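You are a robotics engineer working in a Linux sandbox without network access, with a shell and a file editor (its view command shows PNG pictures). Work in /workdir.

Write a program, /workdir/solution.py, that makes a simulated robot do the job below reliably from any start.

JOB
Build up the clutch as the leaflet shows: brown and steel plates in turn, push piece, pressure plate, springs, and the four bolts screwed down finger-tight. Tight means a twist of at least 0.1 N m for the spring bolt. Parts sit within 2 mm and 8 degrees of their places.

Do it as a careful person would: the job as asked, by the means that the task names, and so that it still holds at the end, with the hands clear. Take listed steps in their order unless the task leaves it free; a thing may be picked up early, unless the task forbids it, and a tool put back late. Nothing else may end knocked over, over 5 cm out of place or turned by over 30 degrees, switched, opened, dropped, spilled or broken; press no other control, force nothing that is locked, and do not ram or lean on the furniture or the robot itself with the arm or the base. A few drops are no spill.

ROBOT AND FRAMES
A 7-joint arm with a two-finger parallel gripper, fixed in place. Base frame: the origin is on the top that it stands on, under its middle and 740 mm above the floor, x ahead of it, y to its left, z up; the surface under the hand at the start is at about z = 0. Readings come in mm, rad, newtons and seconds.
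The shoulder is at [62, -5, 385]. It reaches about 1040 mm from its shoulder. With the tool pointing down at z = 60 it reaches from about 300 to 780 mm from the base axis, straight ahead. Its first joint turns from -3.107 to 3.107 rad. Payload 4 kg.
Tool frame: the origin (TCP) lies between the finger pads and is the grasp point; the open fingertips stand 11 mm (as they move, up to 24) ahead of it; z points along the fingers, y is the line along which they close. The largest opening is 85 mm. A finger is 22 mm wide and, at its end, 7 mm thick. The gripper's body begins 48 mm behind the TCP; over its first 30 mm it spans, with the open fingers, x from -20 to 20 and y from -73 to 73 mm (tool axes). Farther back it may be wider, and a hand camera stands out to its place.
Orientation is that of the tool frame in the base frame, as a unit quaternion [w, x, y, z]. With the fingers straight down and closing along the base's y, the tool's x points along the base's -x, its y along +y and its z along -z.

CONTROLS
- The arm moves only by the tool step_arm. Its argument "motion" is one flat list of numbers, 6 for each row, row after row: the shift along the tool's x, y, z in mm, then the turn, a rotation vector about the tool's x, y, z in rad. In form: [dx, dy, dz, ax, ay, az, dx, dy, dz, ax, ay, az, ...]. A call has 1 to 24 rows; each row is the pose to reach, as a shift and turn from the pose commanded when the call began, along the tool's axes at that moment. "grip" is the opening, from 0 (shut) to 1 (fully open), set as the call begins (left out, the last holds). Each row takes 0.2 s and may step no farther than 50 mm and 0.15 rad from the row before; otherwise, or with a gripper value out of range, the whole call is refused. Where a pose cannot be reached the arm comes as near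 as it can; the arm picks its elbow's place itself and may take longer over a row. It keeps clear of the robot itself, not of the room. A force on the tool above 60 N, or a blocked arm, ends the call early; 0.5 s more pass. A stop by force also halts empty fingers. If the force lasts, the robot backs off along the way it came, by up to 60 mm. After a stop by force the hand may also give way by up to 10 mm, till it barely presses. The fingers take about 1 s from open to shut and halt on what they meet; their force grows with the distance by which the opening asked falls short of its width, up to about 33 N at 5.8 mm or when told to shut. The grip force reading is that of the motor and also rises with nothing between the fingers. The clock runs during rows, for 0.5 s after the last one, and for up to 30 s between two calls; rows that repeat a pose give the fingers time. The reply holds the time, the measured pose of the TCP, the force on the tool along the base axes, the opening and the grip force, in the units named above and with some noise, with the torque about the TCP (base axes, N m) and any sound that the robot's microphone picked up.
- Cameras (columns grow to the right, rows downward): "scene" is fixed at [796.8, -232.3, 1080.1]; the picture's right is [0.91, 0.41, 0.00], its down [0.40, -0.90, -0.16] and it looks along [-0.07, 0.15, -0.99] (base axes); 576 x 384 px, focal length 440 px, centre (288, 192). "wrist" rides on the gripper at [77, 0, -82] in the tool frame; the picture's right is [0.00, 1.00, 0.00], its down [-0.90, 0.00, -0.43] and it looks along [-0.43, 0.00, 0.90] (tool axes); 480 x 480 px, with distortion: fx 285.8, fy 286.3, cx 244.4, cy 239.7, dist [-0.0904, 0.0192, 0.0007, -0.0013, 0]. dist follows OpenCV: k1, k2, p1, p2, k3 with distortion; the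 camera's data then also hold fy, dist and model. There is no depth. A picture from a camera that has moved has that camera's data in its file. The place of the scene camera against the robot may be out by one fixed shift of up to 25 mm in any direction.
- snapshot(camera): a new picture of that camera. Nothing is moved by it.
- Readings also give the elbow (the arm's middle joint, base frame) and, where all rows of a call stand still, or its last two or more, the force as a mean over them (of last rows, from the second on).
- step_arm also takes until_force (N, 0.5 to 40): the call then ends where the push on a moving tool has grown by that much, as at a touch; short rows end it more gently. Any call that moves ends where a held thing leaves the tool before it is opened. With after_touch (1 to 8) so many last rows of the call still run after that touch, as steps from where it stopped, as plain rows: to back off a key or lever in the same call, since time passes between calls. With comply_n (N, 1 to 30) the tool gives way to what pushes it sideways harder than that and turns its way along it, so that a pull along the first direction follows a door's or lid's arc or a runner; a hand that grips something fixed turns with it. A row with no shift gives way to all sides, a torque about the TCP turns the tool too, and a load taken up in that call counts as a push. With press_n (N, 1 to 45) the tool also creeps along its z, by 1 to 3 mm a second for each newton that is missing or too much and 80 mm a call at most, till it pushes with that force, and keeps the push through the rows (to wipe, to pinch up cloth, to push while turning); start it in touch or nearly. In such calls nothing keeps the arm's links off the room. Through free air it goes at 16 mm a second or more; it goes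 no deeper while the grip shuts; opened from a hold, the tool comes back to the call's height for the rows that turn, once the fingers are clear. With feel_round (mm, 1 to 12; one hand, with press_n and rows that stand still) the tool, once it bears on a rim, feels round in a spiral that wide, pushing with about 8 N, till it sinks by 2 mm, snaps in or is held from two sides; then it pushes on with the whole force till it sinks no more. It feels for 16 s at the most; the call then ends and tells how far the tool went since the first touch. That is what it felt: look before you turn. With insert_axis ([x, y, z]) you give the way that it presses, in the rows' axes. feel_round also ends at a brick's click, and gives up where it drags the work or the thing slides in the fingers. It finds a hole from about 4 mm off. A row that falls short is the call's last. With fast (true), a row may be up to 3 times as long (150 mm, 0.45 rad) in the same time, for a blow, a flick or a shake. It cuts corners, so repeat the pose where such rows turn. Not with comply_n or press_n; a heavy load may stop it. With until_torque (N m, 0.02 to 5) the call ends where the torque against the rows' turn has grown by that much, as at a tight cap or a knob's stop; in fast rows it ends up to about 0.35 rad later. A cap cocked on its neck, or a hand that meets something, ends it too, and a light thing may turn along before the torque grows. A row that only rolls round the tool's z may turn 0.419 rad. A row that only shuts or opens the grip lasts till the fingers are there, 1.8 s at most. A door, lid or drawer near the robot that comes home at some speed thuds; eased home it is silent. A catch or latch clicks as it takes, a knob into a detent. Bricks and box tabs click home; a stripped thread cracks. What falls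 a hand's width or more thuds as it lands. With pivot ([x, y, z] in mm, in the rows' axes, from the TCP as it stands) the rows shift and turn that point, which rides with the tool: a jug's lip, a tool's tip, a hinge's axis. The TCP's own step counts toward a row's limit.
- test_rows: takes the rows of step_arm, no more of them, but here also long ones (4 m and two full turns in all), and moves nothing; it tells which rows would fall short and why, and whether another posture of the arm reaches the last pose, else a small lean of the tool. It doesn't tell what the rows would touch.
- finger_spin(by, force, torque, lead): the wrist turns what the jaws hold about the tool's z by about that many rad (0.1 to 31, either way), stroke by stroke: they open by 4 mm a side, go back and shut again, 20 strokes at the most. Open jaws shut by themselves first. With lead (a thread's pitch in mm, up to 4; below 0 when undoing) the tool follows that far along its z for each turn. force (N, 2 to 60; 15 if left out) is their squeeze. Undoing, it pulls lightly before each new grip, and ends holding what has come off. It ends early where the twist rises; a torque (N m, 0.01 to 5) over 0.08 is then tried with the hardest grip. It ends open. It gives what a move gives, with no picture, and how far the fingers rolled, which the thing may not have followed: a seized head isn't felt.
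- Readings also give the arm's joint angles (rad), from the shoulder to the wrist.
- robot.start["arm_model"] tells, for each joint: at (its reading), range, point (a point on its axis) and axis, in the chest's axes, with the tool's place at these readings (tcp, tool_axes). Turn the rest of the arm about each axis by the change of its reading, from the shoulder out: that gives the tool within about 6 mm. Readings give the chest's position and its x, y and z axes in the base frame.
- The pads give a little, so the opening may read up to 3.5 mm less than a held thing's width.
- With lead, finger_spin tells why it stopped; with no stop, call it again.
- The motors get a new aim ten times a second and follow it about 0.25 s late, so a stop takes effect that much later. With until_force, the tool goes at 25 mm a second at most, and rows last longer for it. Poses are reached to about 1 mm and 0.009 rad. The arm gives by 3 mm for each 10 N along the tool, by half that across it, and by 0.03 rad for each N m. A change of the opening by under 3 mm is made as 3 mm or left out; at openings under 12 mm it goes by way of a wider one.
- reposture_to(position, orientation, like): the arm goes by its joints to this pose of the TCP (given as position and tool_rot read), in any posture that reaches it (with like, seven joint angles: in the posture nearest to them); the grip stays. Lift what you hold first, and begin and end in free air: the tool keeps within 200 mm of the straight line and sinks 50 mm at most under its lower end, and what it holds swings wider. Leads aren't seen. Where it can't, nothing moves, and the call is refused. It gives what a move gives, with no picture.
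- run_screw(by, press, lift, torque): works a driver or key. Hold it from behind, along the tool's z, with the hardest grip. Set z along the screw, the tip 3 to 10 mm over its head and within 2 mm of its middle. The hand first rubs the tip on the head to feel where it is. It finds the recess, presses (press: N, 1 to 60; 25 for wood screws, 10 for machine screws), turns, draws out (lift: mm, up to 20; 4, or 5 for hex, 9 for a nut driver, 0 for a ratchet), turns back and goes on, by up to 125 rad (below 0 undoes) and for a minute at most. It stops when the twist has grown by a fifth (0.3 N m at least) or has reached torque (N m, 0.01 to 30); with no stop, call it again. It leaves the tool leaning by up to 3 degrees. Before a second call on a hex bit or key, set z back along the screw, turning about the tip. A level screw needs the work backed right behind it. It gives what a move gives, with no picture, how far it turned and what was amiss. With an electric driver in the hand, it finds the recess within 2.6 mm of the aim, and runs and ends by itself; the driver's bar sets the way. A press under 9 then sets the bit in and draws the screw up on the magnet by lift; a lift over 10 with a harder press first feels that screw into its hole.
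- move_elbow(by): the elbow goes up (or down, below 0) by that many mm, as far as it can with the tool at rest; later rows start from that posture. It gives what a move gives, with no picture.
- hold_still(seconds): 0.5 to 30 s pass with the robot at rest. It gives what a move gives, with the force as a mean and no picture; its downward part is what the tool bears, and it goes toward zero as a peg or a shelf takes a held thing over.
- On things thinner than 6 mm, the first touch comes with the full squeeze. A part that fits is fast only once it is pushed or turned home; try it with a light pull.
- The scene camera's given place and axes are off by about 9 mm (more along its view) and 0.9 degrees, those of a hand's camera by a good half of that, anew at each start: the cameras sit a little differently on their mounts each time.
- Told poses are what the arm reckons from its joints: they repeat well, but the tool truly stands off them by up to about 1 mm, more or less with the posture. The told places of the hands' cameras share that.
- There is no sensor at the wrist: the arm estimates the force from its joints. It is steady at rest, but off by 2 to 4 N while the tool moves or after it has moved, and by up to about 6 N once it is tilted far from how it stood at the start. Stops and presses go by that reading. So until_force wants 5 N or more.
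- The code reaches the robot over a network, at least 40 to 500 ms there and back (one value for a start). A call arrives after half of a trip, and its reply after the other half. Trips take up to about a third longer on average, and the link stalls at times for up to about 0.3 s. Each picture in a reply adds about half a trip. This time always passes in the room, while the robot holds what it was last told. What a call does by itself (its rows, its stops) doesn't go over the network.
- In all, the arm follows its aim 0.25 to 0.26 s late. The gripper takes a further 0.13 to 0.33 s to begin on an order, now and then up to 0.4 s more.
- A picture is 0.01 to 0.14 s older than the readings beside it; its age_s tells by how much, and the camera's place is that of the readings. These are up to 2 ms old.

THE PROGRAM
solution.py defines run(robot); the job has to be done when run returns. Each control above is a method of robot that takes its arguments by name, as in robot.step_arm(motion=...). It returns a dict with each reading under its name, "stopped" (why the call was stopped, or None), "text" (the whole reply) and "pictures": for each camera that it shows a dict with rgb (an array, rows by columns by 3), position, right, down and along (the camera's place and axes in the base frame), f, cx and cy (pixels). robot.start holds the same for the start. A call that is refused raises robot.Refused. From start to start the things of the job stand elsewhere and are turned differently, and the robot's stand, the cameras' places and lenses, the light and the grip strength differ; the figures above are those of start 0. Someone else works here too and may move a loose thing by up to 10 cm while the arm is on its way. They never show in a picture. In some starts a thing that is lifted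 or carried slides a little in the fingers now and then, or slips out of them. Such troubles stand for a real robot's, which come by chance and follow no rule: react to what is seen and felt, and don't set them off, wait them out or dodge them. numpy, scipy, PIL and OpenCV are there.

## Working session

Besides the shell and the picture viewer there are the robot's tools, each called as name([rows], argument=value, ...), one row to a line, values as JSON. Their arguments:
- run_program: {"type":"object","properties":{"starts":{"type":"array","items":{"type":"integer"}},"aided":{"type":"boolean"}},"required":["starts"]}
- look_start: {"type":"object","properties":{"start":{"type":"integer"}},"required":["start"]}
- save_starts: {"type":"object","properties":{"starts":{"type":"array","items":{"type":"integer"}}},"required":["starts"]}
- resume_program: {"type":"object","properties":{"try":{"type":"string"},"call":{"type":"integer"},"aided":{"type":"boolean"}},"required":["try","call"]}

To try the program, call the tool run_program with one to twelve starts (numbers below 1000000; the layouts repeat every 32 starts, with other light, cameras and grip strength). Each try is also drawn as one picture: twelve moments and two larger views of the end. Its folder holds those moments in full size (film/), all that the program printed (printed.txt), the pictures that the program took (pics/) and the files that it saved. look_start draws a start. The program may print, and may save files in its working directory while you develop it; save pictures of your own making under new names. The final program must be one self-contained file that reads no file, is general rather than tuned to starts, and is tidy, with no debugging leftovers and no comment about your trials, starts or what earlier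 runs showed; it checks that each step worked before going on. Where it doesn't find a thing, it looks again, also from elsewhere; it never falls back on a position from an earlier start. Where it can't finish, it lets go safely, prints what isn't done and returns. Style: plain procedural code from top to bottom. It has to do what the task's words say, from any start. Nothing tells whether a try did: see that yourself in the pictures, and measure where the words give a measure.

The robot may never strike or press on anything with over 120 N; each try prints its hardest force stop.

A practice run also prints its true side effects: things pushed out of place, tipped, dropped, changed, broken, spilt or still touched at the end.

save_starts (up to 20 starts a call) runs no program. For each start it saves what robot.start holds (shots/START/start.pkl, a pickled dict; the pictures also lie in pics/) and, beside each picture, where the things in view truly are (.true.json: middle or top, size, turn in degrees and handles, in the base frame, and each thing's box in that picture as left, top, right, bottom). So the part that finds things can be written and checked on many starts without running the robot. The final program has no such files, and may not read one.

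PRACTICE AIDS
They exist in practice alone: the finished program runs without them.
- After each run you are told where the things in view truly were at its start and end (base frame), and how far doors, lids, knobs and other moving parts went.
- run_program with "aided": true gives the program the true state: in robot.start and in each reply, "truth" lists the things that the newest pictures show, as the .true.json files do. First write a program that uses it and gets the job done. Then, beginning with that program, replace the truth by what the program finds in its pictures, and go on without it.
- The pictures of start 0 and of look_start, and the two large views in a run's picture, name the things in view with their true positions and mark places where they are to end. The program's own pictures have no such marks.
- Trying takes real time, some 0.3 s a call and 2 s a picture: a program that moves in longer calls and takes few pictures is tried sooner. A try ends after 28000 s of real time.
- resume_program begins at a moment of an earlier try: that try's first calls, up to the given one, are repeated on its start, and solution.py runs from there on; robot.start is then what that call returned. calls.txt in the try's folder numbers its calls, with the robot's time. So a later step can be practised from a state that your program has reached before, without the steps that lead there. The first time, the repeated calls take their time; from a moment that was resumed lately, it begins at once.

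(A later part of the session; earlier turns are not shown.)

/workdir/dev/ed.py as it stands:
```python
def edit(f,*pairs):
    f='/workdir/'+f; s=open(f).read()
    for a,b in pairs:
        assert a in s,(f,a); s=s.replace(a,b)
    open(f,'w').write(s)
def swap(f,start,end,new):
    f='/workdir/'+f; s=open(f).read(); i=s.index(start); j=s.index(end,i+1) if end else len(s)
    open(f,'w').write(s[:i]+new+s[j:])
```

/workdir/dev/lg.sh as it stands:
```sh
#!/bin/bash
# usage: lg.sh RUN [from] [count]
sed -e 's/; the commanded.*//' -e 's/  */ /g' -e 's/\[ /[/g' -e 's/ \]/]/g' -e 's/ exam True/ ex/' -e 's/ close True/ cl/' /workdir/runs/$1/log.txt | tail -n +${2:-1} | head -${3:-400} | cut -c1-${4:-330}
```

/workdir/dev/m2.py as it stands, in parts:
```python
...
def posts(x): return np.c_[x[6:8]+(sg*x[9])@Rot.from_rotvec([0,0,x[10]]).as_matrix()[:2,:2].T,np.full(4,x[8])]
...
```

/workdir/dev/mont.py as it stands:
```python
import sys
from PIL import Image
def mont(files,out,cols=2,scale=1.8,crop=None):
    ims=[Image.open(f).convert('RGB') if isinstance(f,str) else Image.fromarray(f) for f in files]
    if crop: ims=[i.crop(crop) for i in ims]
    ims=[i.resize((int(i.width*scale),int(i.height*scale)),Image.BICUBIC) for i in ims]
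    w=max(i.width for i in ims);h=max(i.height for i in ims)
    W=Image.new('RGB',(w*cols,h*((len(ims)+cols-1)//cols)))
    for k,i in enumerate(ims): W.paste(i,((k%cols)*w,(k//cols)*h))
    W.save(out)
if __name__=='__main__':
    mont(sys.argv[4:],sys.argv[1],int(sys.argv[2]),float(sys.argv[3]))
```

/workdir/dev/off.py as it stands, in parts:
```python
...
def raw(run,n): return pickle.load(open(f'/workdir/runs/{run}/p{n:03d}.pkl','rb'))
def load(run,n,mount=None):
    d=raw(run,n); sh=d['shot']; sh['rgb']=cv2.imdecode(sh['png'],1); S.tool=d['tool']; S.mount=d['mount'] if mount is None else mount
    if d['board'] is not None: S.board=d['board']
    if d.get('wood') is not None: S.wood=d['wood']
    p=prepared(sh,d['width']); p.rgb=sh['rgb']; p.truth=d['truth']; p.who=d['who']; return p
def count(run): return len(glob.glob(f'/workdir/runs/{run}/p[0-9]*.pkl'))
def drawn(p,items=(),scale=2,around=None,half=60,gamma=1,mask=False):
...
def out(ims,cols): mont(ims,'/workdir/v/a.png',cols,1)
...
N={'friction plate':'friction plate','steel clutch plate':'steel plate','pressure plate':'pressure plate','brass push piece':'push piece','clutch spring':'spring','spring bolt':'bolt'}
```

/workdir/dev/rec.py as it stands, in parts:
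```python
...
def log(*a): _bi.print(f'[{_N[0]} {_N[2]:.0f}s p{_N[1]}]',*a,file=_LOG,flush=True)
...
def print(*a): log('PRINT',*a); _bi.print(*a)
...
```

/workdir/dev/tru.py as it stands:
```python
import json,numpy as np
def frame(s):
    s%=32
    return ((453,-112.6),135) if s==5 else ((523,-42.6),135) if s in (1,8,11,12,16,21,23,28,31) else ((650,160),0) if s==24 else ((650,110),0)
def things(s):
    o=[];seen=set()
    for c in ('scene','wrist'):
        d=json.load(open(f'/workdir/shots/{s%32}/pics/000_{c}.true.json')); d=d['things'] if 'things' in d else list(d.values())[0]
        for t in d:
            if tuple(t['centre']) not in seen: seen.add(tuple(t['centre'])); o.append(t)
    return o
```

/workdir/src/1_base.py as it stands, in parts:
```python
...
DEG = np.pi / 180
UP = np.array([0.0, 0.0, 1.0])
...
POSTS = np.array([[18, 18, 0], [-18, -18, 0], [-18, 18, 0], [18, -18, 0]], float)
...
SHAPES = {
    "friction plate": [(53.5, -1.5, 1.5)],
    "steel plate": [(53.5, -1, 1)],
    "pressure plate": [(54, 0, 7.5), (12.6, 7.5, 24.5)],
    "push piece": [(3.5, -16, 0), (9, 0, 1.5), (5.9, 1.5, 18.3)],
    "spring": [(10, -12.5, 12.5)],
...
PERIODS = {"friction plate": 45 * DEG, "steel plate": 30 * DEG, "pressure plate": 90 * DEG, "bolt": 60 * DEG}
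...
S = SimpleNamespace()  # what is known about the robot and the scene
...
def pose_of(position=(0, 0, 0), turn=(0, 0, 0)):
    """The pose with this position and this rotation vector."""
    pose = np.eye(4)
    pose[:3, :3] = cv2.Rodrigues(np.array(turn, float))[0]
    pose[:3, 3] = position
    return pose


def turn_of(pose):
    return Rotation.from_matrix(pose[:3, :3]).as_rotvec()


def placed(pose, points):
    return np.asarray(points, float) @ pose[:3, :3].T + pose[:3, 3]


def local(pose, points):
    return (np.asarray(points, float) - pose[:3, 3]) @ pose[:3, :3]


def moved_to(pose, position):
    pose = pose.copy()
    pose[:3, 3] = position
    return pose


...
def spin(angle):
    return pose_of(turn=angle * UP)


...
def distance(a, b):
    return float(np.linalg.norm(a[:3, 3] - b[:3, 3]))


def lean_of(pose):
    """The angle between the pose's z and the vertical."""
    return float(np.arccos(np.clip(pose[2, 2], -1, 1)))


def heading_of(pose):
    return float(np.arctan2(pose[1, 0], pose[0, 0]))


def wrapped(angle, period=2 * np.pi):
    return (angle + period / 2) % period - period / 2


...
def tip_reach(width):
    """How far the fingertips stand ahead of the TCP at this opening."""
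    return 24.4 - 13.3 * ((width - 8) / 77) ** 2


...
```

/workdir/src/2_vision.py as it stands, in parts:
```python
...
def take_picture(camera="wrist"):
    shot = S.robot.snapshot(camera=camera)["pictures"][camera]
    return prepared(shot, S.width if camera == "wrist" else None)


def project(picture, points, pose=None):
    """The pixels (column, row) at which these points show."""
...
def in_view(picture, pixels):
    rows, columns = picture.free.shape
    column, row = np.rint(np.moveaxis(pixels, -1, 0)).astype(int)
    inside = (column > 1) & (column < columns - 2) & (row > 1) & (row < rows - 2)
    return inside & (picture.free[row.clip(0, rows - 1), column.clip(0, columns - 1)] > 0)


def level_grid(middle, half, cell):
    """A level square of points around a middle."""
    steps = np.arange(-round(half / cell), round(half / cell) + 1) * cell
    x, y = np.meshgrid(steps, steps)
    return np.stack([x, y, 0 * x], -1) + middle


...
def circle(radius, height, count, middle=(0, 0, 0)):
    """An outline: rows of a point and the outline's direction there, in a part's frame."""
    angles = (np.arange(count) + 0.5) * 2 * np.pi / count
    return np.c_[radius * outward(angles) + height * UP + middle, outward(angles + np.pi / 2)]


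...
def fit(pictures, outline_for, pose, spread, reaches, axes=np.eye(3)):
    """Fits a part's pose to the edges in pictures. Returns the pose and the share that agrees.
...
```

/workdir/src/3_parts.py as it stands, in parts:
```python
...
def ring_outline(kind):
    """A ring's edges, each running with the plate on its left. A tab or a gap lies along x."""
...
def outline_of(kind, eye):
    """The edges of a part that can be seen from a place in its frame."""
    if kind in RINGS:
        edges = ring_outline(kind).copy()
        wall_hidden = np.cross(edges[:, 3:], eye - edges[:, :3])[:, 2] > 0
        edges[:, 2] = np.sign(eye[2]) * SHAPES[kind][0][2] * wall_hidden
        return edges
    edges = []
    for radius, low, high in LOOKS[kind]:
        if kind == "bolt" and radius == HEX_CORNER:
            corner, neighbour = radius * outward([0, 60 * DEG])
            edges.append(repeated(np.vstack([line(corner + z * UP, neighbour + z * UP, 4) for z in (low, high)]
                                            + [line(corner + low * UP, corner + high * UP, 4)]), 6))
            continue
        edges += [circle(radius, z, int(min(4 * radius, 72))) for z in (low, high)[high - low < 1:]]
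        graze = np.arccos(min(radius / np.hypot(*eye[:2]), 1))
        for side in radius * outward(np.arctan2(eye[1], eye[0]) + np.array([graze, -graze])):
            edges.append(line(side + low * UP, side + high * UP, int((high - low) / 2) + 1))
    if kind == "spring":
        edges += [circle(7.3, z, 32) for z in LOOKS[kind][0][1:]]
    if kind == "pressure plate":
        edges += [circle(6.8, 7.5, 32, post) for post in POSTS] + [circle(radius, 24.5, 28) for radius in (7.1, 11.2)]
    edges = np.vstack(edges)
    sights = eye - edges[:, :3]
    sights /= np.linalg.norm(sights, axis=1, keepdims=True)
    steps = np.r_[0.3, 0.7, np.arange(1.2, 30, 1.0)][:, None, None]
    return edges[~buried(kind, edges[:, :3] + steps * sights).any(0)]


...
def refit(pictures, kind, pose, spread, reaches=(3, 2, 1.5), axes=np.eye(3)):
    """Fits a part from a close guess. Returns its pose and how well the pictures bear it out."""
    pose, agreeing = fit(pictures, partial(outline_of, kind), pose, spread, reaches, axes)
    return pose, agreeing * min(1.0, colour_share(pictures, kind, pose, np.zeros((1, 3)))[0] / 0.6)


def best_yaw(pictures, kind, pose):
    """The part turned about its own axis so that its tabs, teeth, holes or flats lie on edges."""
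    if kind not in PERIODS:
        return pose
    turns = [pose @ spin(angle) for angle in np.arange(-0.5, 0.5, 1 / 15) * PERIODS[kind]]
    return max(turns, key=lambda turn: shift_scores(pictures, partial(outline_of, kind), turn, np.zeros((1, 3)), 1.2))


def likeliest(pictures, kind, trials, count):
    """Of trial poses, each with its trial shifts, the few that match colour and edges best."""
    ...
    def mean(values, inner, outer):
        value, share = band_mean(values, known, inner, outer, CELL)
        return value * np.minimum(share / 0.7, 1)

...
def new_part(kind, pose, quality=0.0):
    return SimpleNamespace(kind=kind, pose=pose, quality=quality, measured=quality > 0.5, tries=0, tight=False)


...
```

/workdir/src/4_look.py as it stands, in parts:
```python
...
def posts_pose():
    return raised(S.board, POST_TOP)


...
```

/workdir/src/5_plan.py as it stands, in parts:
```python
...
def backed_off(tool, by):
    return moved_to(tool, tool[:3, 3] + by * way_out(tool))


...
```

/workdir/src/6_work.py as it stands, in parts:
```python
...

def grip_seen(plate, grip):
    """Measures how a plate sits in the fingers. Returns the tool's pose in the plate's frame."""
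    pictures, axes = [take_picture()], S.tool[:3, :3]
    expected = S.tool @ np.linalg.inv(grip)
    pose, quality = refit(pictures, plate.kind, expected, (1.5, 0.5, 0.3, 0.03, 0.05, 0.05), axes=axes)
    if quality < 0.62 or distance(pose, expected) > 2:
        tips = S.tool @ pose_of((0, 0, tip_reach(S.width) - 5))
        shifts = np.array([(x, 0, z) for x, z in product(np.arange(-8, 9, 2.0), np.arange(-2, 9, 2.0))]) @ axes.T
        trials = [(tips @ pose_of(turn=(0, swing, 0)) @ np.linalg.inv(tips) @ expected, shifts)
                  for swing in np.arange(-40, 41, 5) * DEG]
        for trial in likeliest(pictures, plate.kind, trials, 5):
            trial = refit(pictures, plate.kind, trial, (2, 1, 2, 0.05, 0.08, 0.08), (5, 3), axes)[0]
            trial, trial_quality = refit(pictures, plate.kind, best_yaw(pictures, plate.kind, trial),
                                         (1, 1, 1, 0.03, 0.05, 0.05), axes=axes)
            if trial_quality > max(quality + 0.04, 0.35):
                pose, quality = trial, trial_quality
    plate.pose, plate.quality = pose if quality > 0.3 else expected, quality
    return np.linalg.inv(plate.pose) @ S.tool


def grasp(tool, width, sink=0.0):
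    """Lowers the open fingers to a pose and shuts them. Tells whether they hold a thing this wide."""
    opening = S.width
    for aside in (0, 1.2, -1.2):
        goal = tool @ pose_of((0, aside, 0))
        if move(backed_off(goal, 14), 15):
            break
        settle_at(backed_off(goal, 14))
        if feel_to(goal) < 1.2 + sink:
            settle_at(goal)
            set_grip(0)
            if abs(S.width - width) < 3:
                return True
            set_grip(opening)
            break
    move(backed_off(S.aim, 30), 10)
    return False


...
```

```bash
cd /workdir; export OMP_NUM_THREADS=1; cat > dev/t_cal.py <<'E'
exec(open('/workdir/dev/off.py').read())
for run in sys.argv[1:]:
    ns=[n for n in range(count(run)) if 'calibrate' in raw(run,n)['who']]
    d=raw(run,ns[-1]+1); M=d['mount']; B=d['board']; print(run,'mount',M[:3,3],turn_of(M)/DEG,'board',B[:3,3])
    for n in ns:
        p=load(run,n,M); S.board=B
        s,q=fit([p],post_outline,posts_pose(),(2,2,4,0,0,.03),(3,1.5,1.5))
        print('  ',n,(p.pose[2,3]-97).round(),local(posts_pose(),s[:3,3]),round(q,2))
    print('  later')
    for n in range(ns[-1]+1,count(run)):
        p=load(run,n)
        if not in_view(p,project(p,placed(posts_pose(),POSTS))).all() or distance(p.pose,posts_pose())>240: continue
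        s,q=fit([p],post_outline,posts_pose(),(2,2,4,0,0,.03),(3,1.5,1.5))
        if n<100: print('  ',n,p.who[:34],(p.pose[2,3]-97).round(),local(posts_pose(),s[:3,3]),round(wrapped(heading_of(s)-heading_of(S.board))/DEG,1),round(q,2))
E
python3 dev/t_cal.py 021_start16 021_start31 | cut -c1-120
```

```text
021_start16 mount [ 2.31 -3.93  7.81] [ 0.17  0.46 -0.04] board [522.89 -41.77  -0.26]
   2 253.0 [-0.05  0.43  0.94] 0.67
   3 253.0 [-0.12 -0.06  1.26] 0.67
   4 147.0 [-0.4  -0.01  1.92] 0.88
   5 148.0 [-0.2  -0.1   1.88] 0.82
   6 148.0 [-0.19 -0.13  1.64] 0.92
   7 147.0 [-0.46  0.28  1.2 ] 0.85
   8 253.0 [-0.06  0.35  0.28] 0.59
   9 182.0 [-0.08 -0.08  1.62] 0.89
   10 182.0 [-0.09 -0.02  1.02] 0.95
  later
   12 take_picture<look_at<survey<g 218.0 [-0.19  0.48  0.86] -0.2 0.83
   25 take_picture<look_at<examine<g 147.0 [-0.1  -0.05  1.66] 0.1 0.92
   26 take_picture<look_at<examine<g 147.0 [-0.7   0.02  3.11] 0.1 0.95
   35 take_picture<look_at<examine<g 150.0 [-0.25 -0.03  1.51] 0.1 0.93
   36 take_picture<look_at<examine<g 150.0 [-0.24  0.    1.78] -0.0 0.96
   42 take_picture<look_at<examine<g 152.0 [-0.16 -0.24  2.09] 0.2 0.96
   43 take_picture<look_at<examine<g 152.0 [-0.34 -0.28  1.21] 0.1 0.86
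   52 take_picture<look_at<examine<g 156.0 [-0.4  -0.21  1.36] 0.2 0.93
   53 take_picture<look_at<examine<g 155.0 [-0.02  0.16  1.75] 0.0 0.96
   54 take_picture<look_at<examine<g 125.0 [-0.95 -0.6   0.95] 0.2 0.44
   58 take_picture<grip_seen<g<carry 73.0 [-0.54  0.22  0.33] -0.1 0.34
   59 take_picture<look_at<examine<g 158.0 [-0.18 -0.16  2.04] -0.1 0.98
   60 take_picture<look_at<examine<g 158.0 [-0.29 -0.34  1.4 ] 0.1 0.91
   65 take_picture<grip_seen<g<carry 64.0 [-0.22 -0.32  0.35] 0.6 0.35
   66 take_picture<look_at<examine<g 161.0 [-0.17 -0.31  1.74] 0.2 0.91
   67 take_picture<look_at<examine<g 162.0 [-0.01 -0.09  1.86] 0.1 0.94
   68 take_picture<look_at<examine<g 161.0 [-0.07 -0.31  2.02] -0.0 0.96
   69 take_picture<look_at<examine<g 161.0 [-0.35  0.32  1.54] 0.1 0.93
   75 take_picture<look_at<examine<g 163.0 [-0.47 -0.26  1.45] 0.2 0.95
   76 take_picture<look_at<examine<g 163.0 [-0.23 -0.06  2.52] -0.1 0.95
   77 take_picture<look_at<examine<g 164.0 [ 0.01 -0.24  1.82] 0.0 0.98
   78 take_picture<look_at<examine<g 164.0 [-0.45 -0.25  1.42] 0.1 0.93
   79 take_picture<look_at<examine<g 164.0 [-0.26  0.07  1.02] 0.1 0.93
   80 take_picture<look_at<examine<g 163.0 [ 0.03 -0.08  1.81] 0.0 0.98
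   81 take_picture<look_at<examine<g 167.0 [ 0.08 -0.25  1.98] 0.1 0.99
   82 take_picture<look_at<examine<g 168.0 [-0.24 -0.36  1.33] 0.1 0.91
   83 take_picture<look_at<examine<g 164.0 [-0.19 -0.21  2.33] 0.1 0.99
   84 take_picture<look_at<examine<g 164.0 [-0.83 -0.12  1.4 ] 0.0 0.91
   85 take_picture<look_at<examine<g 164.0 [ 0.06 -0.15  1.83] 0.1 0.92
   86 take_picture<look_at<examine<g 164.0 [-0.74  0.48  2.75] -0.1 0.98
   87 take_picture<look_at<examine<g 72.0 [-1.43 -0.02  0.69] -0.4 0.47
   91 take_picture<look_at<examine<g 112.0 [ 0.29  0.03 -0.35] -0.1 0.28
   92 take_picture<look_at<examine<g 102.0 [-0.45 -0.06  1.74] -0.1 0.71
   93 take_picture<look_at<examine<g 111.0 [-0.4   0.05  1.33] 0.0 0.65
   98 take_picture<grip_seen<g<carry 106.0 [0.28 0.38 0.1 ] -0.7 0.14
   99 take_picture<look_at<examine<g 166.0 [-0.16 -0.37  1.7 ] 0.1 0.84
021_start31 mount [ 0.58  2.48 -0.44] [0.35 0.31 0.48] board [523.47 -42.15  -0.36]
   2 250.0 [-0.02  0.13 -0.31] 0.98
   3 249.0 [ 0.05  0.01 -0.08] 0.93
   4 144.0 [-0.04  0.04  0.57] 0.94
   5 145.0 [-0.15  0.01  0.36] 0.98
   6 145.0 [ 0.13  0.06 -0.51] 0.96
   7 145.0 [ 0.01  0.03 -0.12] 0.96
   8 250.0 [-0.11  0.   -0.29] 0.98
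   9 180.0 [-0.06  0.18  0.3 ] 0.93
   10 180.0 [-0.07  0.07 -0.6 ] 0.98
  later
   12 take_picture<look_at<survey<g 229.0 [-0.18  0.26 -0.16] 0.0 0.99
   25 take_picture<look_at<examine<g 157.0 [-0.27  0.06  0.21] 0.1 0.99
   26 take_picture<look_at<examine<g 158.0 [-0.13 -0.03 -0.28] 0.1 0.96
   34 take_picture<grip_seen<g<carry 72.0 [-0.14 -0.24 -0.39] -0.0 0.57
   35 take_picture<look_at<examine<g 160.0 [ 0.06  0.02 -0.48] 0.1 0.97
   36 take_picture<look_at<examine<g 160.0 [0.1  0.04 0.32] 0.0 0.96
   42 take_picture<look_at<examine<g 163.0 [0.09 0.12 0.29] 0.0 0.99
   43 take_picture<look_at<examine<g 163.0 [-0.11 -0.04 -0.12] 0.1 0.97
   48 take_picture<look_at<survey<g 229.0 [-0.04  0.13 -0.43] 0.0 0.97
   61 take_picture<look_at<examine<g 166.0 [-0.01  0.07 -0.16] 0.0 0.99
   62 take_picture<look_at<examine<g 166.0 [-0.12  0.05 -0.72] 0.1 0.98
   68 take_picture<look_at<examine<g 168.0 [-0.07  0.11 -0.01] 0.0 0.98
   69 take_picture<look_at<examine<g 168.0 [ 0.01  0.11 -0.51] 0.1 0.97
   75 take_picture<look_at<examine<g 171.0 [ 0.19  0.18 -0.04] 0.0 0.99
   76 take_picture<look_at<examine<g 171.0 [-0.01  0.29 -0.67] 0.0 0.98
   82 take_picture<look_at<survey<g 229.0 [-0.01 -0.16 -0.26] 0.0 0.97
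   95 take_picture<look_at<examine<g 174.0 [-0.04 -0.02  0.19] -0.0 1.0
   96 take_picture<look_at<examine<g 174.0 [ 0.03 -0.03 -0.17] 0.1 0.97
```

```bash
cd /workdir; export OMP_NUM_THREADS=1; cat > dev/t_cal2.py <<'E'
exec(open('/workdir/dev/off.py').read())
import copy
def adj(views,posts,fs,cs):
    pixels=[project(p,placed(s,POSTS)) for p,s in views]
    def misses(x):
        mount=pose_of(x[:3],x[3:6]/200); pts=placed(moved_to(spin(x[9]/25)@posts,posts[:3,3]+x[6:9]),POSTS); slips=x[13:].reshape(-1,3)
        seen=[((project(p,pts+s,p.told@mount)-p.centre)*(1+x[10]/100)+p.centre+x[11:13]-t).ravel()/.15 for (p,_),t,s in zip(views,pixels,slips)]
        return np.concatenate(seen+[x[:3]/5,x[3:6]/2,[x[8]/.05,x[10]/fs],x[11:13]/cs,slips.ravel()/.25])
    r=least_squares(misses,np.zeros(13+3*len(views)),loss='soft_l1',f_scale=2); return r.x[:13],r.cost
for run in sys.argv[1:]:
    ns=[n for n in range(count(run)) if 'calibrate' in raw(run,n)['who']]
    d=raw(run,ns[-1]+1); M=d['mount']; B=d['board']; V=[]
    for n in ns:
        p=load(run,n,M); S.board=B
        V.append((p,fit([p],post_outline,posts_pose(),(2,2,4,0,0,.03),(3,1.5,1.5))[0]))
    print(run,M[:3,3])
    for fs,cs in((.001,.001),(1,.001),(1,3)):
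        x,c=adj(V,posts_pose(),fs,cs); print('   ',x[:6],x[10:13],round(c,1))
E
python3 dev/t_cal2.py 021_start{16,31,1,0,27,13} | cut -c1-120
```

```text
021_start16 [ 2.31 -3.93  7.81]
    [ 2.46 -4.6   9.13  0.56  1.55 -0.04] [-0.  0. -0.] 12.7
    [ 2.46 -4.6   9.6   0.56  1.55 -0.04] [-0.26  0.   -0.  ] 12.5
    [ 2.62 -4.86  9.94  1.15  1.82 -0.01] [-0.4   0.62 -1.23] 11.4
021_start31 [ 0.58  2.48 -0.44]
    [ 0.51  2.56 -0.47  1.29  1.15  1.72] [-0.  0. -0.] 6.9
    [ 0.51  2.55 -0.24  1.28  1.15  1.72] [-0.13  0.   -0.  ] 6.9
    [ 0.66  2.44 -0.1   1.56  1.45  1.76] [-0.18  0.65 -0.56] 6.4
021_start1 [ 0.44  0.5  -8.56]
    [ 0.41  0.47 -8.78  0.15  1.08 -1.61] [-0.  0. -0.] 8.2
    [ 0.41  0.47 -8.46  0.15  1.07 -1.61] [-0.18  0.   -0.  ] 8.1
    [ 0.66  0.33 -8.29  0.48  1.54 -1.55] [-0.25  1.04 -0.67] 7.1
021_start0 [ 1.49 -4.79  3.81]
    [ 1.29 -4.76  4.22  0.38  2.15  1.21] [-0.  0. -0.] 10.1
    [ 1.29 -4.76  4.26  0.38  2.15  1.21] [-0.02  0.   -0.  ] 10.1
    [ 1.37 -4.82  4.32  0.52  2.28  1.23] [-0.05  0.29 -0.29] 10.0
021_start27 [-3.74 -1.44  2.26]
    [-3.81 -1.51  2.42 -0.86  0.67  0.31] [-0. -0. -0.] 11.6
    [-3.81 -1.51  2.54 -0.86  0.67  0.31] [-0.07 -0.   -0.  ] 11.5
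    [-3.85 -1.63  2.68 -0.61  0.61  0.3 ] [-0.12 -0.15 -0.53] 11.4
021_start13 [3.65 4.43 2.35]
    [ 4.04  3.92  2.02 -0.63 -2.12 -1.81] [-0. -0. -0.] 45.7
    [ 4.03  3.9   2.74 -0.67 -2.11 -1.81] [-0.41 -0.   -0.  ] 45.3
    [ 3.86  3.8   2.89 -0.4  -2.48 -1.84] [-0.46 -0.77 -0.54] 44.8
```

```bash
cd /workdir; export OMP_NUM_THREADS=1; dev/lg.sh 021_start2 1 200 170 | sed -n 28,42p; cat > /tmp/a.py <<'E'
exec(open('/workdir/dev/off.py').read())
ims=[load(r,n).rgb for r,n in(('021_start2',52),('021_start2',53),('021_start0',31),('021_start0',33),('021_start27',31),('021_start16',59))]
out([cv2.resize(i,(400,400),interpolation=cv2.INTER_AREA) for i in ims],3)
E
python3 /tmp/a.py
```

```text
[162 261s p46] held steel [329.3 -148.5 45.2] L1 y-9 q0.80 |err [-0.1 -1.1 0.1] L0 y0 moved [0.4 -0.1 0.] [-0.6 -0.4 -1.]
[164 265s p47] held steel [-0.1 0.3 115.] L0 y-0 q0.84 |err [-1. -0.2 0.9] L1 y0 moved [0.6 -0.3 0.] [-0.4 0.1 -0.2]
[177 285s p49] ex steel [0.4 -0.5 56.2] L0 y-0 q0.72 |err [-1.5 -1.1 0.] L0 y0
[177 285s p49] DONE 4 steel plate
[181 289s p51] ex fricti [-179.8 8.8 24.6] L1 y-17 q0.77 |err [-0.7 -0.2 0.5] L0 y0
[181 289s p51] plan direct 2.1+1.8 w21/25.5 tilt 1->0 to [0. 0. 79.3] L0
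[189 302s p52] cl w 21.3 fricti [-179.4 7.9 24.6] L1 y-17 q0.80 |err [-0.3 -1.1 0.4] L0 y0
[191 303s p53] held fricti [-179.2 8. 46.8] L1 y-17 q0.18 |err [-1.1 -1. 10.6] L9 y0 moved [0. -0. -0.] [0. 0. 0.]
[193 306s p54] held fricti [1.6 0.3 112.9] L10 y2 q0.60 |err [0.7 -0.3 1.8] L10 y1 moved [1.4 -0.6 1.9] [-1.8 10. 1.2]
[195 308s p55] held fricti [-0.5 -0.3 116.4] L1 y-1 q0.66 |err [-0.4 0.2 2.2] L1 y0 moved [-0.6 -0.2 -0.] [-0.5 0.5 -1.]
[209 326s p57] ex fricti [-0.3 -1.8 72.8] L2 y-1 q0.57 |err [-1.2 -1.3 0.7] L2 y-0
[216 342s p57] SLIDE_HOME
[221 348s p59] ex fricti [0.5 -0.5 73.] L3 y-1 q0.62 |err [-0.3 -1. 0.8] L2 y-0
[229 368s p59] SLIDE_HOME
[234 376s p61] ex fricti [2.5 -0.2 73.8] L1 y-1 q0.58 |err [-0.4 -0.8 0.6] L1 y-0
```

View /workdir/v/a.png

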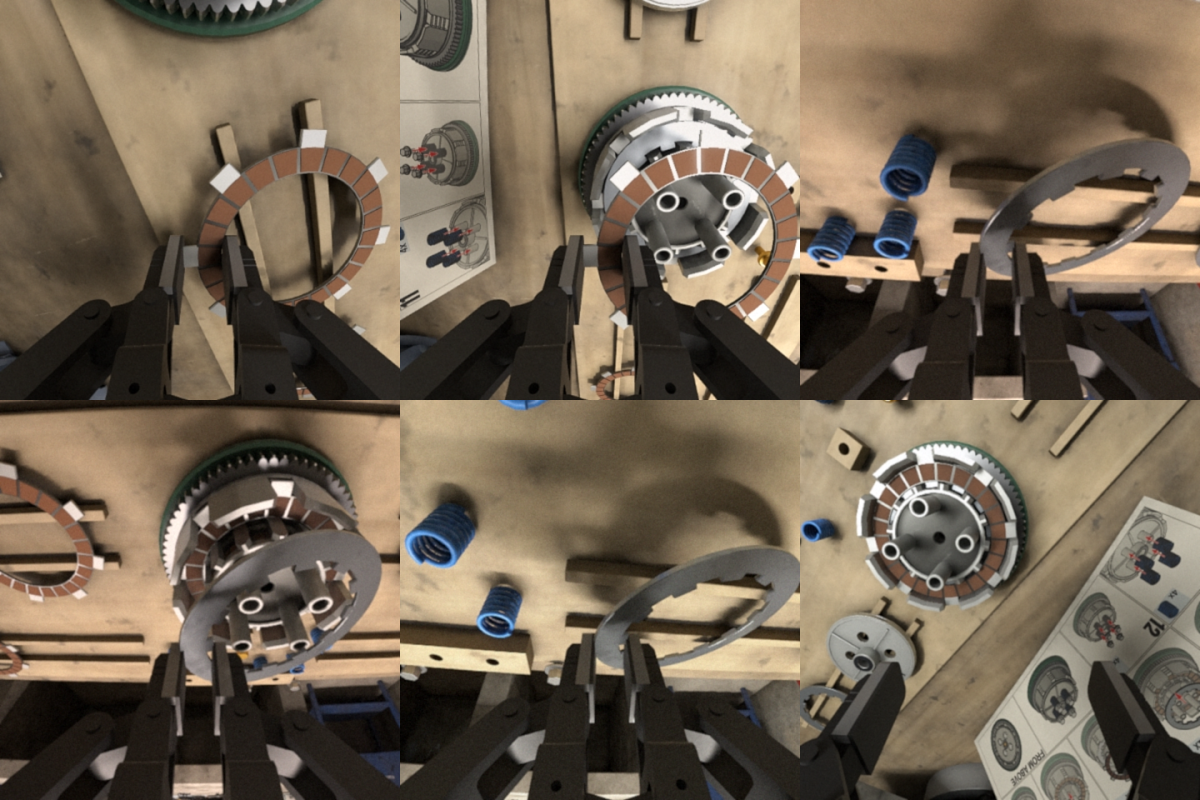

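```bash
cd /workdir; export OMP_NUM_THREADS=1; cat > dev/t_hand.py <<'E'
exec(open('/workdir/dev/off.py').read())
KN={v:k for k,v in N.items()}; MID={'pressure plate':12.25}
def cases(run):
    "yields (n, kind, expected grip, truth getter)"
    L=open(f'/workdir/runs/{run}/log.txt').read().split('\n'); grip=None
    for i,l in enumerate(L):
        m=re.match(r'\[\d+ \d+s p(\d+)\]\s+close True w \S+ (\w+)\s.*?\[(.*?)\] L(\d+) y(\S+)',l)
        if m:
            kind={'fricti':'friction plate','steel':'steel plate','pressu':'pressure plate'}.get(m[2]); n=int(m[1]); grip=None
            if kind and int(m[4])<3 and 'grip_seen' in raw(run,n)['who']:
                d=raw(run,n); pose=d['board']@pose_of(np.array(m[3].split(),float),float(m[5])*DEG*UP)
                grip=np.linalg.inv(pose)@backed_off(d['tool'],-22)
        m=re.match(r'\[\d+ \d+s p(\d+)\]\s+held .* q([\d.]+) \|err \[(.*?)\] L(\d+)',l)
        if m and grip is not None: yield int(m[1])-1,kind,grip,float(m[2]),np.array(m[3].split(),float),int(m[4])
if __name__=='__main__':
  for run in sys.argv[1:]:
    last=None
    for n,kind,g0,q0,e0,L0 in cases(run):
        if last is None or last[0] is not g0: last=[g0,g0]
        p=load(run,n); take_picture=lambda: p; part=new_part(kind,None); t0=time.time()
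        g=grip_seen(part,last[1]); last[1]=g if g is not None else last[1]
        c=placed(part.pose,MID.get(kind,0)*UP); t=min((t for t in p.truth if t['name']==KN[kind]),key=lambda t:np.linalg.norm(t['centre']-c))
        e=c-t['centre']; dy=wrapped(heading_of(part.pose)-t['yaw']*DEG,PERIODS[kind])/DEG
        if L0>2 or q0<.55 or part.quality<.55 or np.hypot(*e[:2])>2 or abs(lean_of(part.pose)/DEG-L0)>2 or abs(dy)>2.5:
            print(run[4:],n,kind[:5],'was',q0,e0,'now q',round(part.quality,2),e.round(1),f'L{lean_of(part.pose)/DEG:.0f}/{L0} y{dy:.0f} {time.time()-t0:.1f}s')
E
python3 - <<'E'
exec(open('/workdir/dev/ed.py').read())
swap('src/6_work.py','def grip_seen','def grasp','''def grip_seen(plate, grip):
    """Measures how a plate sits in the fingers. Returns the tool's pose in the plate's frame."""
    pictures, axes = [take_picture()], S.tool[:3, :3]
    expected = S.tool @ np.linalg.inv(grip)
    pose, quality = refit(pictures, plate.kind, expected, (1.5, 0.5, 0.3, 0.03, 0.05, 0.05), axes=axes)
    if quality < 0.62 or distance(pose, expected) > 2:
        pinch = pose_of(placed(S.tool, (tip_reach(S.width) - 5) * UP))
        along = np.cross(axes[:, 1], expected[:3, 2])
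        shifts = np.array([(x, 0, z) for x, z in product(np.arange(-8, 9, 2.0), np.arange(-2, 9, 2.0))]) @ axes.T
        trials = [(pinch @ pose_of(turn=swing * axes[:, 1] + droop * along) @ np.linalg.inv(pinch) @ expected, shifts)
                  for swing, droop in product(np.arange(-40, 41, 5) * DEG, np.arange(-24, 25, 4) * DEG)]
        for trial in likeliest(pictures, plate.kind, trials, 10):
            trial = refit(pictures, plate.kind, trial, (2, 1, 2, 0.08, 0.08, 0.08), (5, 3), axes)[0]
            trial, trial_quality = refit(pictures, plate.kind, best_yaw(pictures, plate.kind, trial),
                                         (1, 1, 1, 0.03, 0.05, 0.05), axes=axes)
            if trial_quality > max(quality + 0.04, 0.35):
                pose, quality = trial, trial_quality
    plate.pose, plate.quality = pose if quality > 0.3 else expected, quality
    return np.linalg.inv(plate.pose) @ S.tool


''')
E
python3 dev/t_hand.py $(ls runs | grep 021_) | cut -c1-130
```

```text
start0 31 steel was 0.11 [  3.1 -12.3  10.6] now q 0.47 [-1.6 -2.9 -1. ] L12/15 y-8 1.0s
start0 32 steel was 0.39 [ 2.  -7.6 13.2] now q 0.49 [-1.8  1.9  0.6] L13/14 y2 1.0s
start0 33 steel was 0.45 [ 1.9 -0.2  9.8] now q 0.53 [-1.7  1.9  0.7] L13/14 y2 1.0s
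start0 34 steel was 0.41 [-1.3  1.   8.8] now q 0.54 [  1.6 -12.2   4.2] L6/17 y13 0.9s
start0 35 steel was 0.41 [-1.1  0.7  8. ] now q 0.66 [-0.7 -1.7 -0.4] L15/14 y-14 0.9s
start0 36 steel was 0.39 [4.5 3.5 1.3] now q 0.54 [-1.3 -1.3 -0. ] L11/11 y15 0.8s
start0 37 steel was 0.43 [5.4 3.1 1. ] now q 0.49 [-0.7 -1.8  0.8] L5/5 y-14 0.9s
start0 41 steel was 0.08 [12.9  3.8 13.1] now q 0.44 [ 2.4 -2.9  4. ] L14/16 y2 1.0s
start0 42 steel was 0.15 [-57.9  12.7  43.6] now q 0.43 [-46.2  -5.8  29.9] L51/107 y4 1.0s
start0 43 steel was 0.14 [-57.5  12.5  44.4] now q 0.42 [-40.  -12.5  26.2] L67/107 y5 0.9s
start0 44 steel was 0.15 [-58.6  12.4  45.3] now q 0.45 [-45.  -12.3  18.1] L66/107 y-9 0.9s
start0 45 steel was 0.16 [-58.2  12.4  44.9] now q 0.5 [-46.8 -16.9  12.7] L64/108 y-12 0.8s
start0 46 steel was 0.16 [-58.2  12.4  44.9] now q 0.42 [-47.3 -18.4   7.5] L66/108 y-10 0.9s
start1 22 frict was 0.68 [ 0.7  1.3 -1.5] now q 0.75 [ 0.5  2.1 -0.4] L1/0 y-0 0.9s
start1 23 frict was 0.61 [ 0.9  1.6 -0.5] now q 0.75 [0.8 2.2 0.6] L1/0 y-0 0.0s
start13 25 frict was 0.51 [0.1 1.9 1.3] now q 0.59 [-0.1  1.8  0.6] L2/1 y1 0.9s
start13 39 frict was 0.53 [ 0.5 -0.4 -0.6] now q 0.55 [ 0.4 -0.3 -0.5] L0/0 y0 0.9s
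start13 52 frict was 0.59 [ 0.4 -0.   0.4] now q 0.51 [0.6 0.6 2.3] L1/0 y1 1.0s
start13 53 frict was 0.56 [0.4 0.3 0.5] now q 0.49 [0.5 0.5 2.5] L2/1 y1 1.1s
start13 67 frict was 0.54 [-0.3  1.8 -0.2] now q 0.47 [-0.3  1.5 -0.4] L1/1 y-0 0.9s
start16 57 frict was 0.48 [-1.1  0.7 -1.1] now q 0.52 [-0.6 -0.9  2.1] L16/15 y-0 1.2s
start16 58 frict was 0.38 [-2.6  2.  -1.6] now q 0.49 [-0.7  0.1  1. ] L3/4 y1 1.0s
start16 64 steel was 0.55 [-1.2 -0.9  1. ] now q 0.54 [-0.3  0.   1.8] L9/8 y3 1.0s
start16 65 steel was 0.59 [-1.4 -0.4  0.2] now q 0.47 [ 0.   1.5 -0.1] L1/0 y2 1.1s
start2 52 frict was 0.18 [-1.1 -1.  10.6] now q 0.55 [-0.4  0.   0.9] L10/9 y2 1.0s
start2 53 frict was 0.6 [ 0.7 -0.3  1.8] now q 0.51 [ 0.8 -0.3  2.4] L11/10 y2 1.0s
start24 24 frict was 0.48 [ 0.4  1.  -0. ] now q 0.67 [2.  1.2 0.7] L1/0 y-1 1.1s
start24 66 frict was 0.51 [-1.   0.3 -0.5] now q 0.77 [3.3 1.2 1.1] L0/0 y-0 0.9s
start24 67 frict was 0.56 [-1.4 -0.3 -1.1] now q 0.68 [2.3 0.9 0.6] L1/1 y0 0.0s
start27 31 steel was 0.16 [ 2.7 -9.4  9.9] now q 0.47 [-1.3 -1.1 -0. ] L13/15 y3 0.9s
start27 32 steel was 0.4 [  2.2 -12.    8.4] now q 0.43 [-1.5  1.1  0.3] L13/13 y-2 0.9s
start27 33 steel was 0.44 [ 6.3 -8.8 15.5] now q 0.53 [ 1.2 -5.1 -0. ] L13/15 y-9 1.0s
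start27 34 steel was 0.44 [ 6.4 -8.8 15.6] now q 0.52 [ 1.2 -5.2 -0. ] L13/15 y-9 1.0s
start27 35 steel was 0.43 [13.1 -6.2  8.8] now q 0.52 [ 2.1 -4.2  0.2] L15/14 y-0 1.0s
start27 36 steel was 0.45 [ 19.4 -11.3   6.4] now q 0.56 [ 1.9 -4.2  0. ] L15/14 y-0 1.2s
start27 37 steel was 0.48 [  7.7 -18.4   2.5] now q 0.61 [-0.9 -3.3 -0.5] L13/12 y-2 1.1s
start27 38 steel was 0.42 [  7.8 -18.2   3.4] now q 0.54 [-1.  -3.   0.1] L13/12 y-3 1.2s
start27 39 steel was 0.43 [  7.9 -18.2   3.4] now q 0.61 [-1.5  0.   0.3] L13/12 y-3 1.0s
start27 40 steel was 0.39 [  7.9 -18.2   3.4] now q 0.6 [-1.4 -0.1  0.4] L13/12 y-3 0.9s
start27 61 frict was 0.66 [3.2 2.4 0.9] now q 0.67 [3.1 2.3 0.8] L1/0 y1 0.9s
start27 62 frict was 0.56 [-0.4  3.5  0.9] now q 0.56 [-0.4  3.4  0.9] L0/0 y-0 1.0s
start5 45 steel was 0.67 [-0.8 -2.3 -0.9] now q 0.65 [-0.8 -2.2 -0.8] L1/1 y-0 0.0s
start5 59 steel was 0.61 [-3.8 -0.3 -1.2] now q 0.56 [-3.2 -0.3 -1. ] L1/0 y-12 1.0s
start5 60 steel was 0.58 [-3.1 -0.8 -1. ] now q 0.59 [-2.5 -0.6 -0.9] L1/0 y-12 1.0s
start6 24 frict was 0.64 [ 0.9  1.3 -0.2] now q 0.68 [ 0.4  0.7 -2.2] L2/0 y-1 0.0s
start6 37 frict was 0.64 [2.1 2.2 0.5] now q 0.66 [3.3 2.6 1.1] L1/0 y-0 1.0s
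start6 38 frict was 0.71 [-0.7  3.  -0.1] now q 0.61 [-0.8  4.1  0.6] L1/1 y-0 1.0s
start6 52 frict was 0.65 [1.1 1.8 0.7] now q 0.64 [1.5 1.7 1. ] L0/2 y0 0.0s
start6 59 steel was 0.88 [ 0.6  0.9 -0.9] now q 0.88 [ 0.6  0.9 -0.8] L3/3 y1 1.3s
start6 66 frict was 0.52 [ 1.4 -2.1 -0.1] now q 0.46 [0.3 0.3 0.2] L0/3 y-2 0.9s
start9 38 frict was 0.67 [2.2 0.7 0.3] now q 0.67 [2.1 0.6 0.3] L1/0 y1 1.0s
start9 81 frict was 0.59 [-0.5 -0.3 -0.2] now q 0.61 [ 1.3  1.6 -0.2] L0/0 y1 1.0s
```

```bash
cd /workdir; export OMP_NUM_THREADS=1; cat > /tmp/a.py <<'E'
__name__='x'
exec(open('/workdir/dev/t_hand.py').read())
ims=[]
for run,ns in(('021_start27',(61,)),('021_start6',(38,)),('021_start5',(59,)),('021_start24',(66,))):
  for n,kind,g0,q0,e0,L0 in cases(run):
    if n not in ns: continue
    p=load(run,n); take_picture=lambda: p; part=new_part(kind,None); g=grip_seen(part,g0)
    c=part.pose[:3,3]; t=min((t for t in p.truth if t['name']==KN[kind]),key=lambda t:np.linalg.norm(t['centre']-c))
    T=pose_of(t['centre'],t['yaw']*DEG*UP); print(t,c)
    o=lambda P: placed(P,outline_of(kind,local(P,p.pose[:3,3]))[:,:3])
    ims.append(drawn(p,[(o(part.pose),(0,255,0)),(o(T),(255,0,255))],2,c,140))
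out(ims,2)
E
python3 /tmp/a.py
```

```text
{'name': 'friction plate', 'centre': [321.0, -38.0, 46.0], 'size': [123.0, 123.0, 3.0], 'yaw': 15.0, 'tilt': 0, 'foot_top_z': [44.0, 48.0]} [324.11 -35.71  46.84]
{'name': 'friction plate', 'centre': [652.0, 107.0, 112.0], 'size': [123.0, 123.0, 3.0], 'yaw': 90.0, 'tilt': 1, 'foot_top_z': [109.0, 114.0]} [652.01 110.03 112.81]
{'name': 'steel clutch plate', 'centre': [455.0, -113.0, 114.0], 'size': [107.0, 107.0, 2.0], 'yaw': 167.0, 'tilt': 0, 'foot_top_z': [112.0, 116.0]} [ 452.71 -113.74  112.66]
{'name': 'friction plate', 'centre': [321.0, 169.0, 45.0], 'size': [123.0, 123.0, 3.0], 'yaw': 43.0, 'tilt': 0, 'foot_top_z': [44.0, 47.0]} [324.26 170.22  46.13]
```

View /workdir/v/a.png

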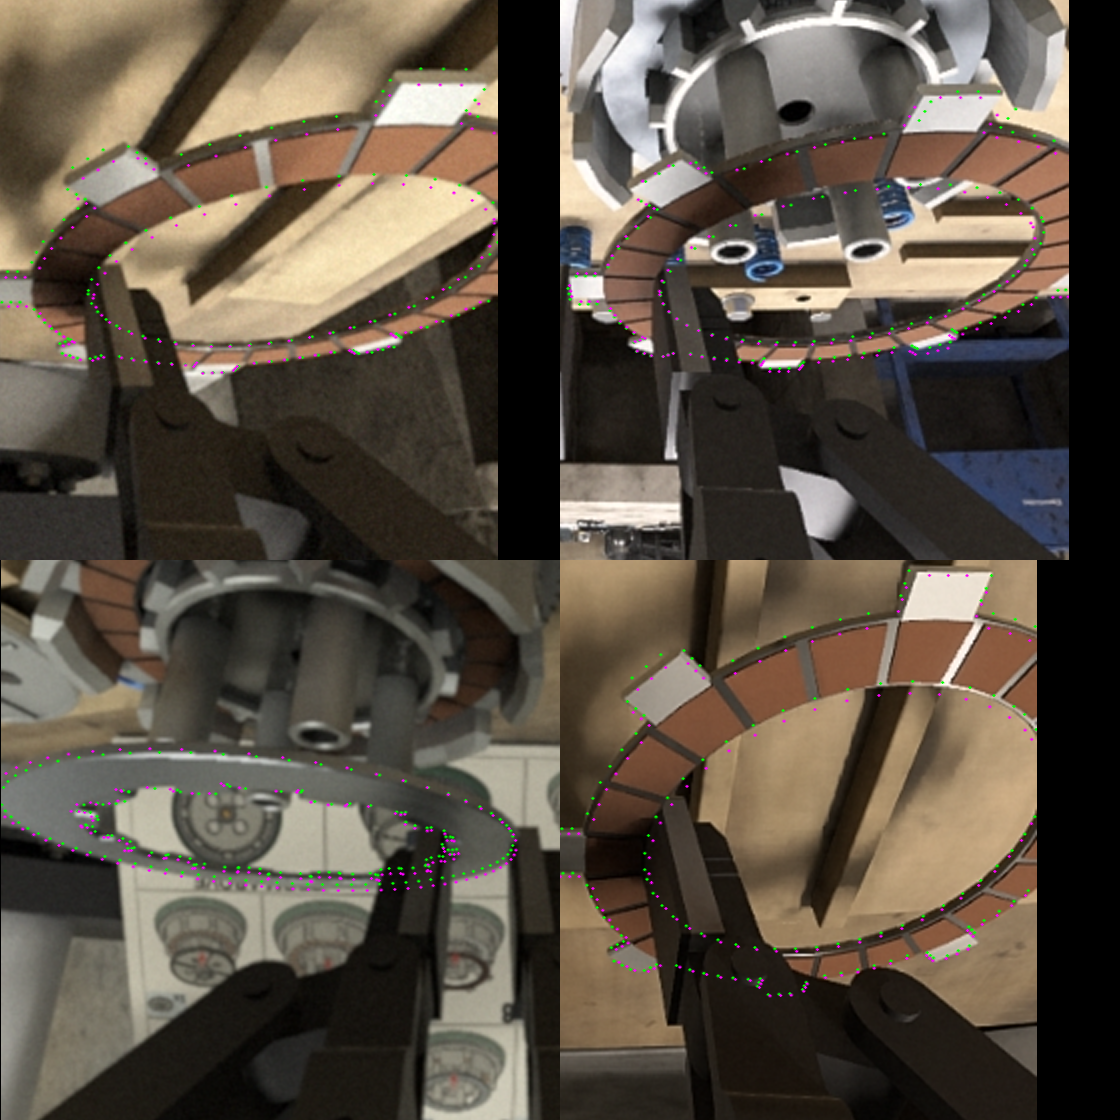

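```bash
cd /workdir; export OMP_NUM_THREADS=1; python3 - <<'E'
exec(open('/workdir/dev/ed.py').read())
edit('src/3_parts.py',('''        edges = ring_outline(kind).copy()
        wall_hidden = np.cross(edges[:, 3:], eye - edges[:, :3])[:, 2] > 0
        edges[:, 2] = np.sign(eye[2]) * SHAPES[kind][0][2] * wall_hidden
        return edges
''','''        edges, top = ring_outline(kind), np.sign(eye[2]) * SHAPES[kind][0][2] * np.r_[UP, 0, 0, 0]
        sights = eye - edges[:, :3]
        wall = 2 * abs(top[2]) * np.cross(sights, edges[:, 3:])[:, 2] / (sights ** 2).sum(1)  # its angular height
        thin = (wall > 0) & (wall < 0.011)  # its two edges blur into one
        return np.vstack([edges[~thin] + top, edges[thin], edges[wall >= 0.011] - top])
'''))
E
cat > dev/t_hand2.py <<'E'
__name__='x'
exec(open('/workdir/dev/t_hand.py').read())
R={}
for run in sys.argv[1:]:
    for n,kind,g0,q0,e0,L0 in cases(run):
        if L0>1: continue
        p=load(run,n); c=(S.tool@np.linalg.inv(g0))[:3,3]
        t=min((t for t in p.truth if t['name']==KN[kind]),key=lambda t:np.linalg.norm(t['centre']-c))
        T=pose_of(np.array(t['centre'])-MID.get(kind,0)*UP,t['yaw']*DEG*UP)
        pose,q=refit([p],kind,T,(3,3,3,.05,.05,.05),(4,3,2,1.5))
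        e=pose[:3,3]-T[:3,3]; h=S.tool[:3,0]*(1,1,0); h/=np.linalg.norm(h); side=np.sign(local(S.tool,c)[1])
        R.setdefault((kind[:5],180-lean_of(S.tool)/DEG>25),[]).append((q,e@h,side*e@S.tool[:3,1],e[2],lean_of(pose)/DEG,wrapped(heading_of(pose)-heading_of(T))/DEG))
for k,v in sorted(R.items()): v=np.array(v); print(k,len(v),'mean',v.mean(0),'sd',v.std(0),'qmin',v[:,0].min().round(2))
E
python3 dev/t_hand2.py $(ls runs | grep 021_); mv src/3_parts.py /tmp/3n.py; cp bak/src_c/3_parts.py src/; python3 dev/t_hand2.py $(ls runs | grep 021_); mv /tmp/3n.py src/3_parts.py
```

```text
('frict', False) 61 mean [ 0.6   0.56 -0.47  0.68  0.72  0.07] sd [0.1  0.51 0.53 0.67 0.37 0.36] qmin 0.19
('frict', True) 20 mean [ 0.56  0.7  -0.16  0.08  0.57  0.08] sd [0.07 0.85 0.53 0.45 0.21 0.45] qmin 0.42
('press', False) 30 mean [ 0.76 -0.01 -0.07  0.16  0.44 -0.09] sd [0.1  0.39 0.59 0.64 0.36 0.29] qmin 0.48
('steel', False) 30 mean [ 0.67 -0.27 -0.06  0.03  0.48  0.18] sd [0.13 0.5  0.54 0.82 0.44 0.54] qmin 0.29
('steel', True) 31 mean [ 0.77 -0.14  0.35 -0.05  0.68 -0.06] sd [0.1  0.62 0.68 0.53 0.32 0.33] qmin 0.51
('frict', False) 61 mean [ 0.67  0.58 -0.52  0.7   0.66  0.09] sd [0.09 0.52 0.52 0.76 0.45 0.35] qmin 0.37
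('frict', True) 20 mean [ 0.59  0.5  -0.01  0.21  0.42  0.19] sd [0.08 0.84 0.43 0.45 0.23 0.46] qmin 0.46
('press', False) 30 mean [ 0.76 -0.01 -0.07  0.16  0.44 -0.09] sd [0.1  0.39 0.59 0.64 0.36 0.29] qmin 0.48
('steel', False) 30 mean [ 0.69 -0.34 -0.02  0.05  0.51  0.13] sd [0.12 0.51 0.56 0.84 0.44 0.49] qmin 0.34
('steel', True) 31 mean [ 0.78 -0.4   0.54 -0.06  0.66 -0.08] sd [0.09 0.62 0.49 0.53 0.33 0.45] qmin 0.58
```

```bash
cd /workdir; export OMP_NUM_THREADS=1; cat > /tmp/a.py <<'E'
__name__='x'
exec(open('/workdir/dev/t_hand.py').read())
import matplotlib
E
cat > /tmp/a.py <<'E'
__name__='x'
exec(open('/workdir/dev/t_hand.py').read())
# mean edge-strength profiles across each class of edge, in mm, for rings on the rails seen in the last look
acc={}
for run in [r for r in sorted(os.listdir('/workdir/runs')) if r[:3]=='021' and r[9:] not in('16','0','27')]:
    for n,kind,g0,q0,e0,L0 in cases(run):
        if L0>0 or kind!='friction plate': continue
        p=load(run,n); c=(S.tool@np.linalg.inv(g0))[:3,3]
        if c[2]>80 or lean_of(S.tool)<3.0: continue
        t=min((t for t in p.truth if t['name']==KN[kind]),key=lambda t:np.linalg.norm(t['centre']-c))
        T=pose_of(np.array(t['centre']),t['yaw']*DEG*UP)
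        pose,q=refit([p],kind,T,(1,1,.3,.01,.01,.02),(4,3,2,1.5))
        acc.setdefault('im',[]).append((p,pose))
ims=[]
for p,pose in acc['im'][:4]:
    g=level_grid((0,0,1.5),68,.25); px=project(p,placed(pose,g)).astype(np.float32)
    im=cv2.remap(p.rgb,px,None,cv2.INTER_CUBIC)
    for u in ring_outline('friction plate')[:,:2]: cv2.circle(im,tuple(int(round((x/.25+272)*16)) for x in u),20,(0,255,0),-1,cv2.LINE_AA,4)
    ims.append(im)
out(ims,2)
E
python3 /tmp/a.py
```

```text
(no output)
```

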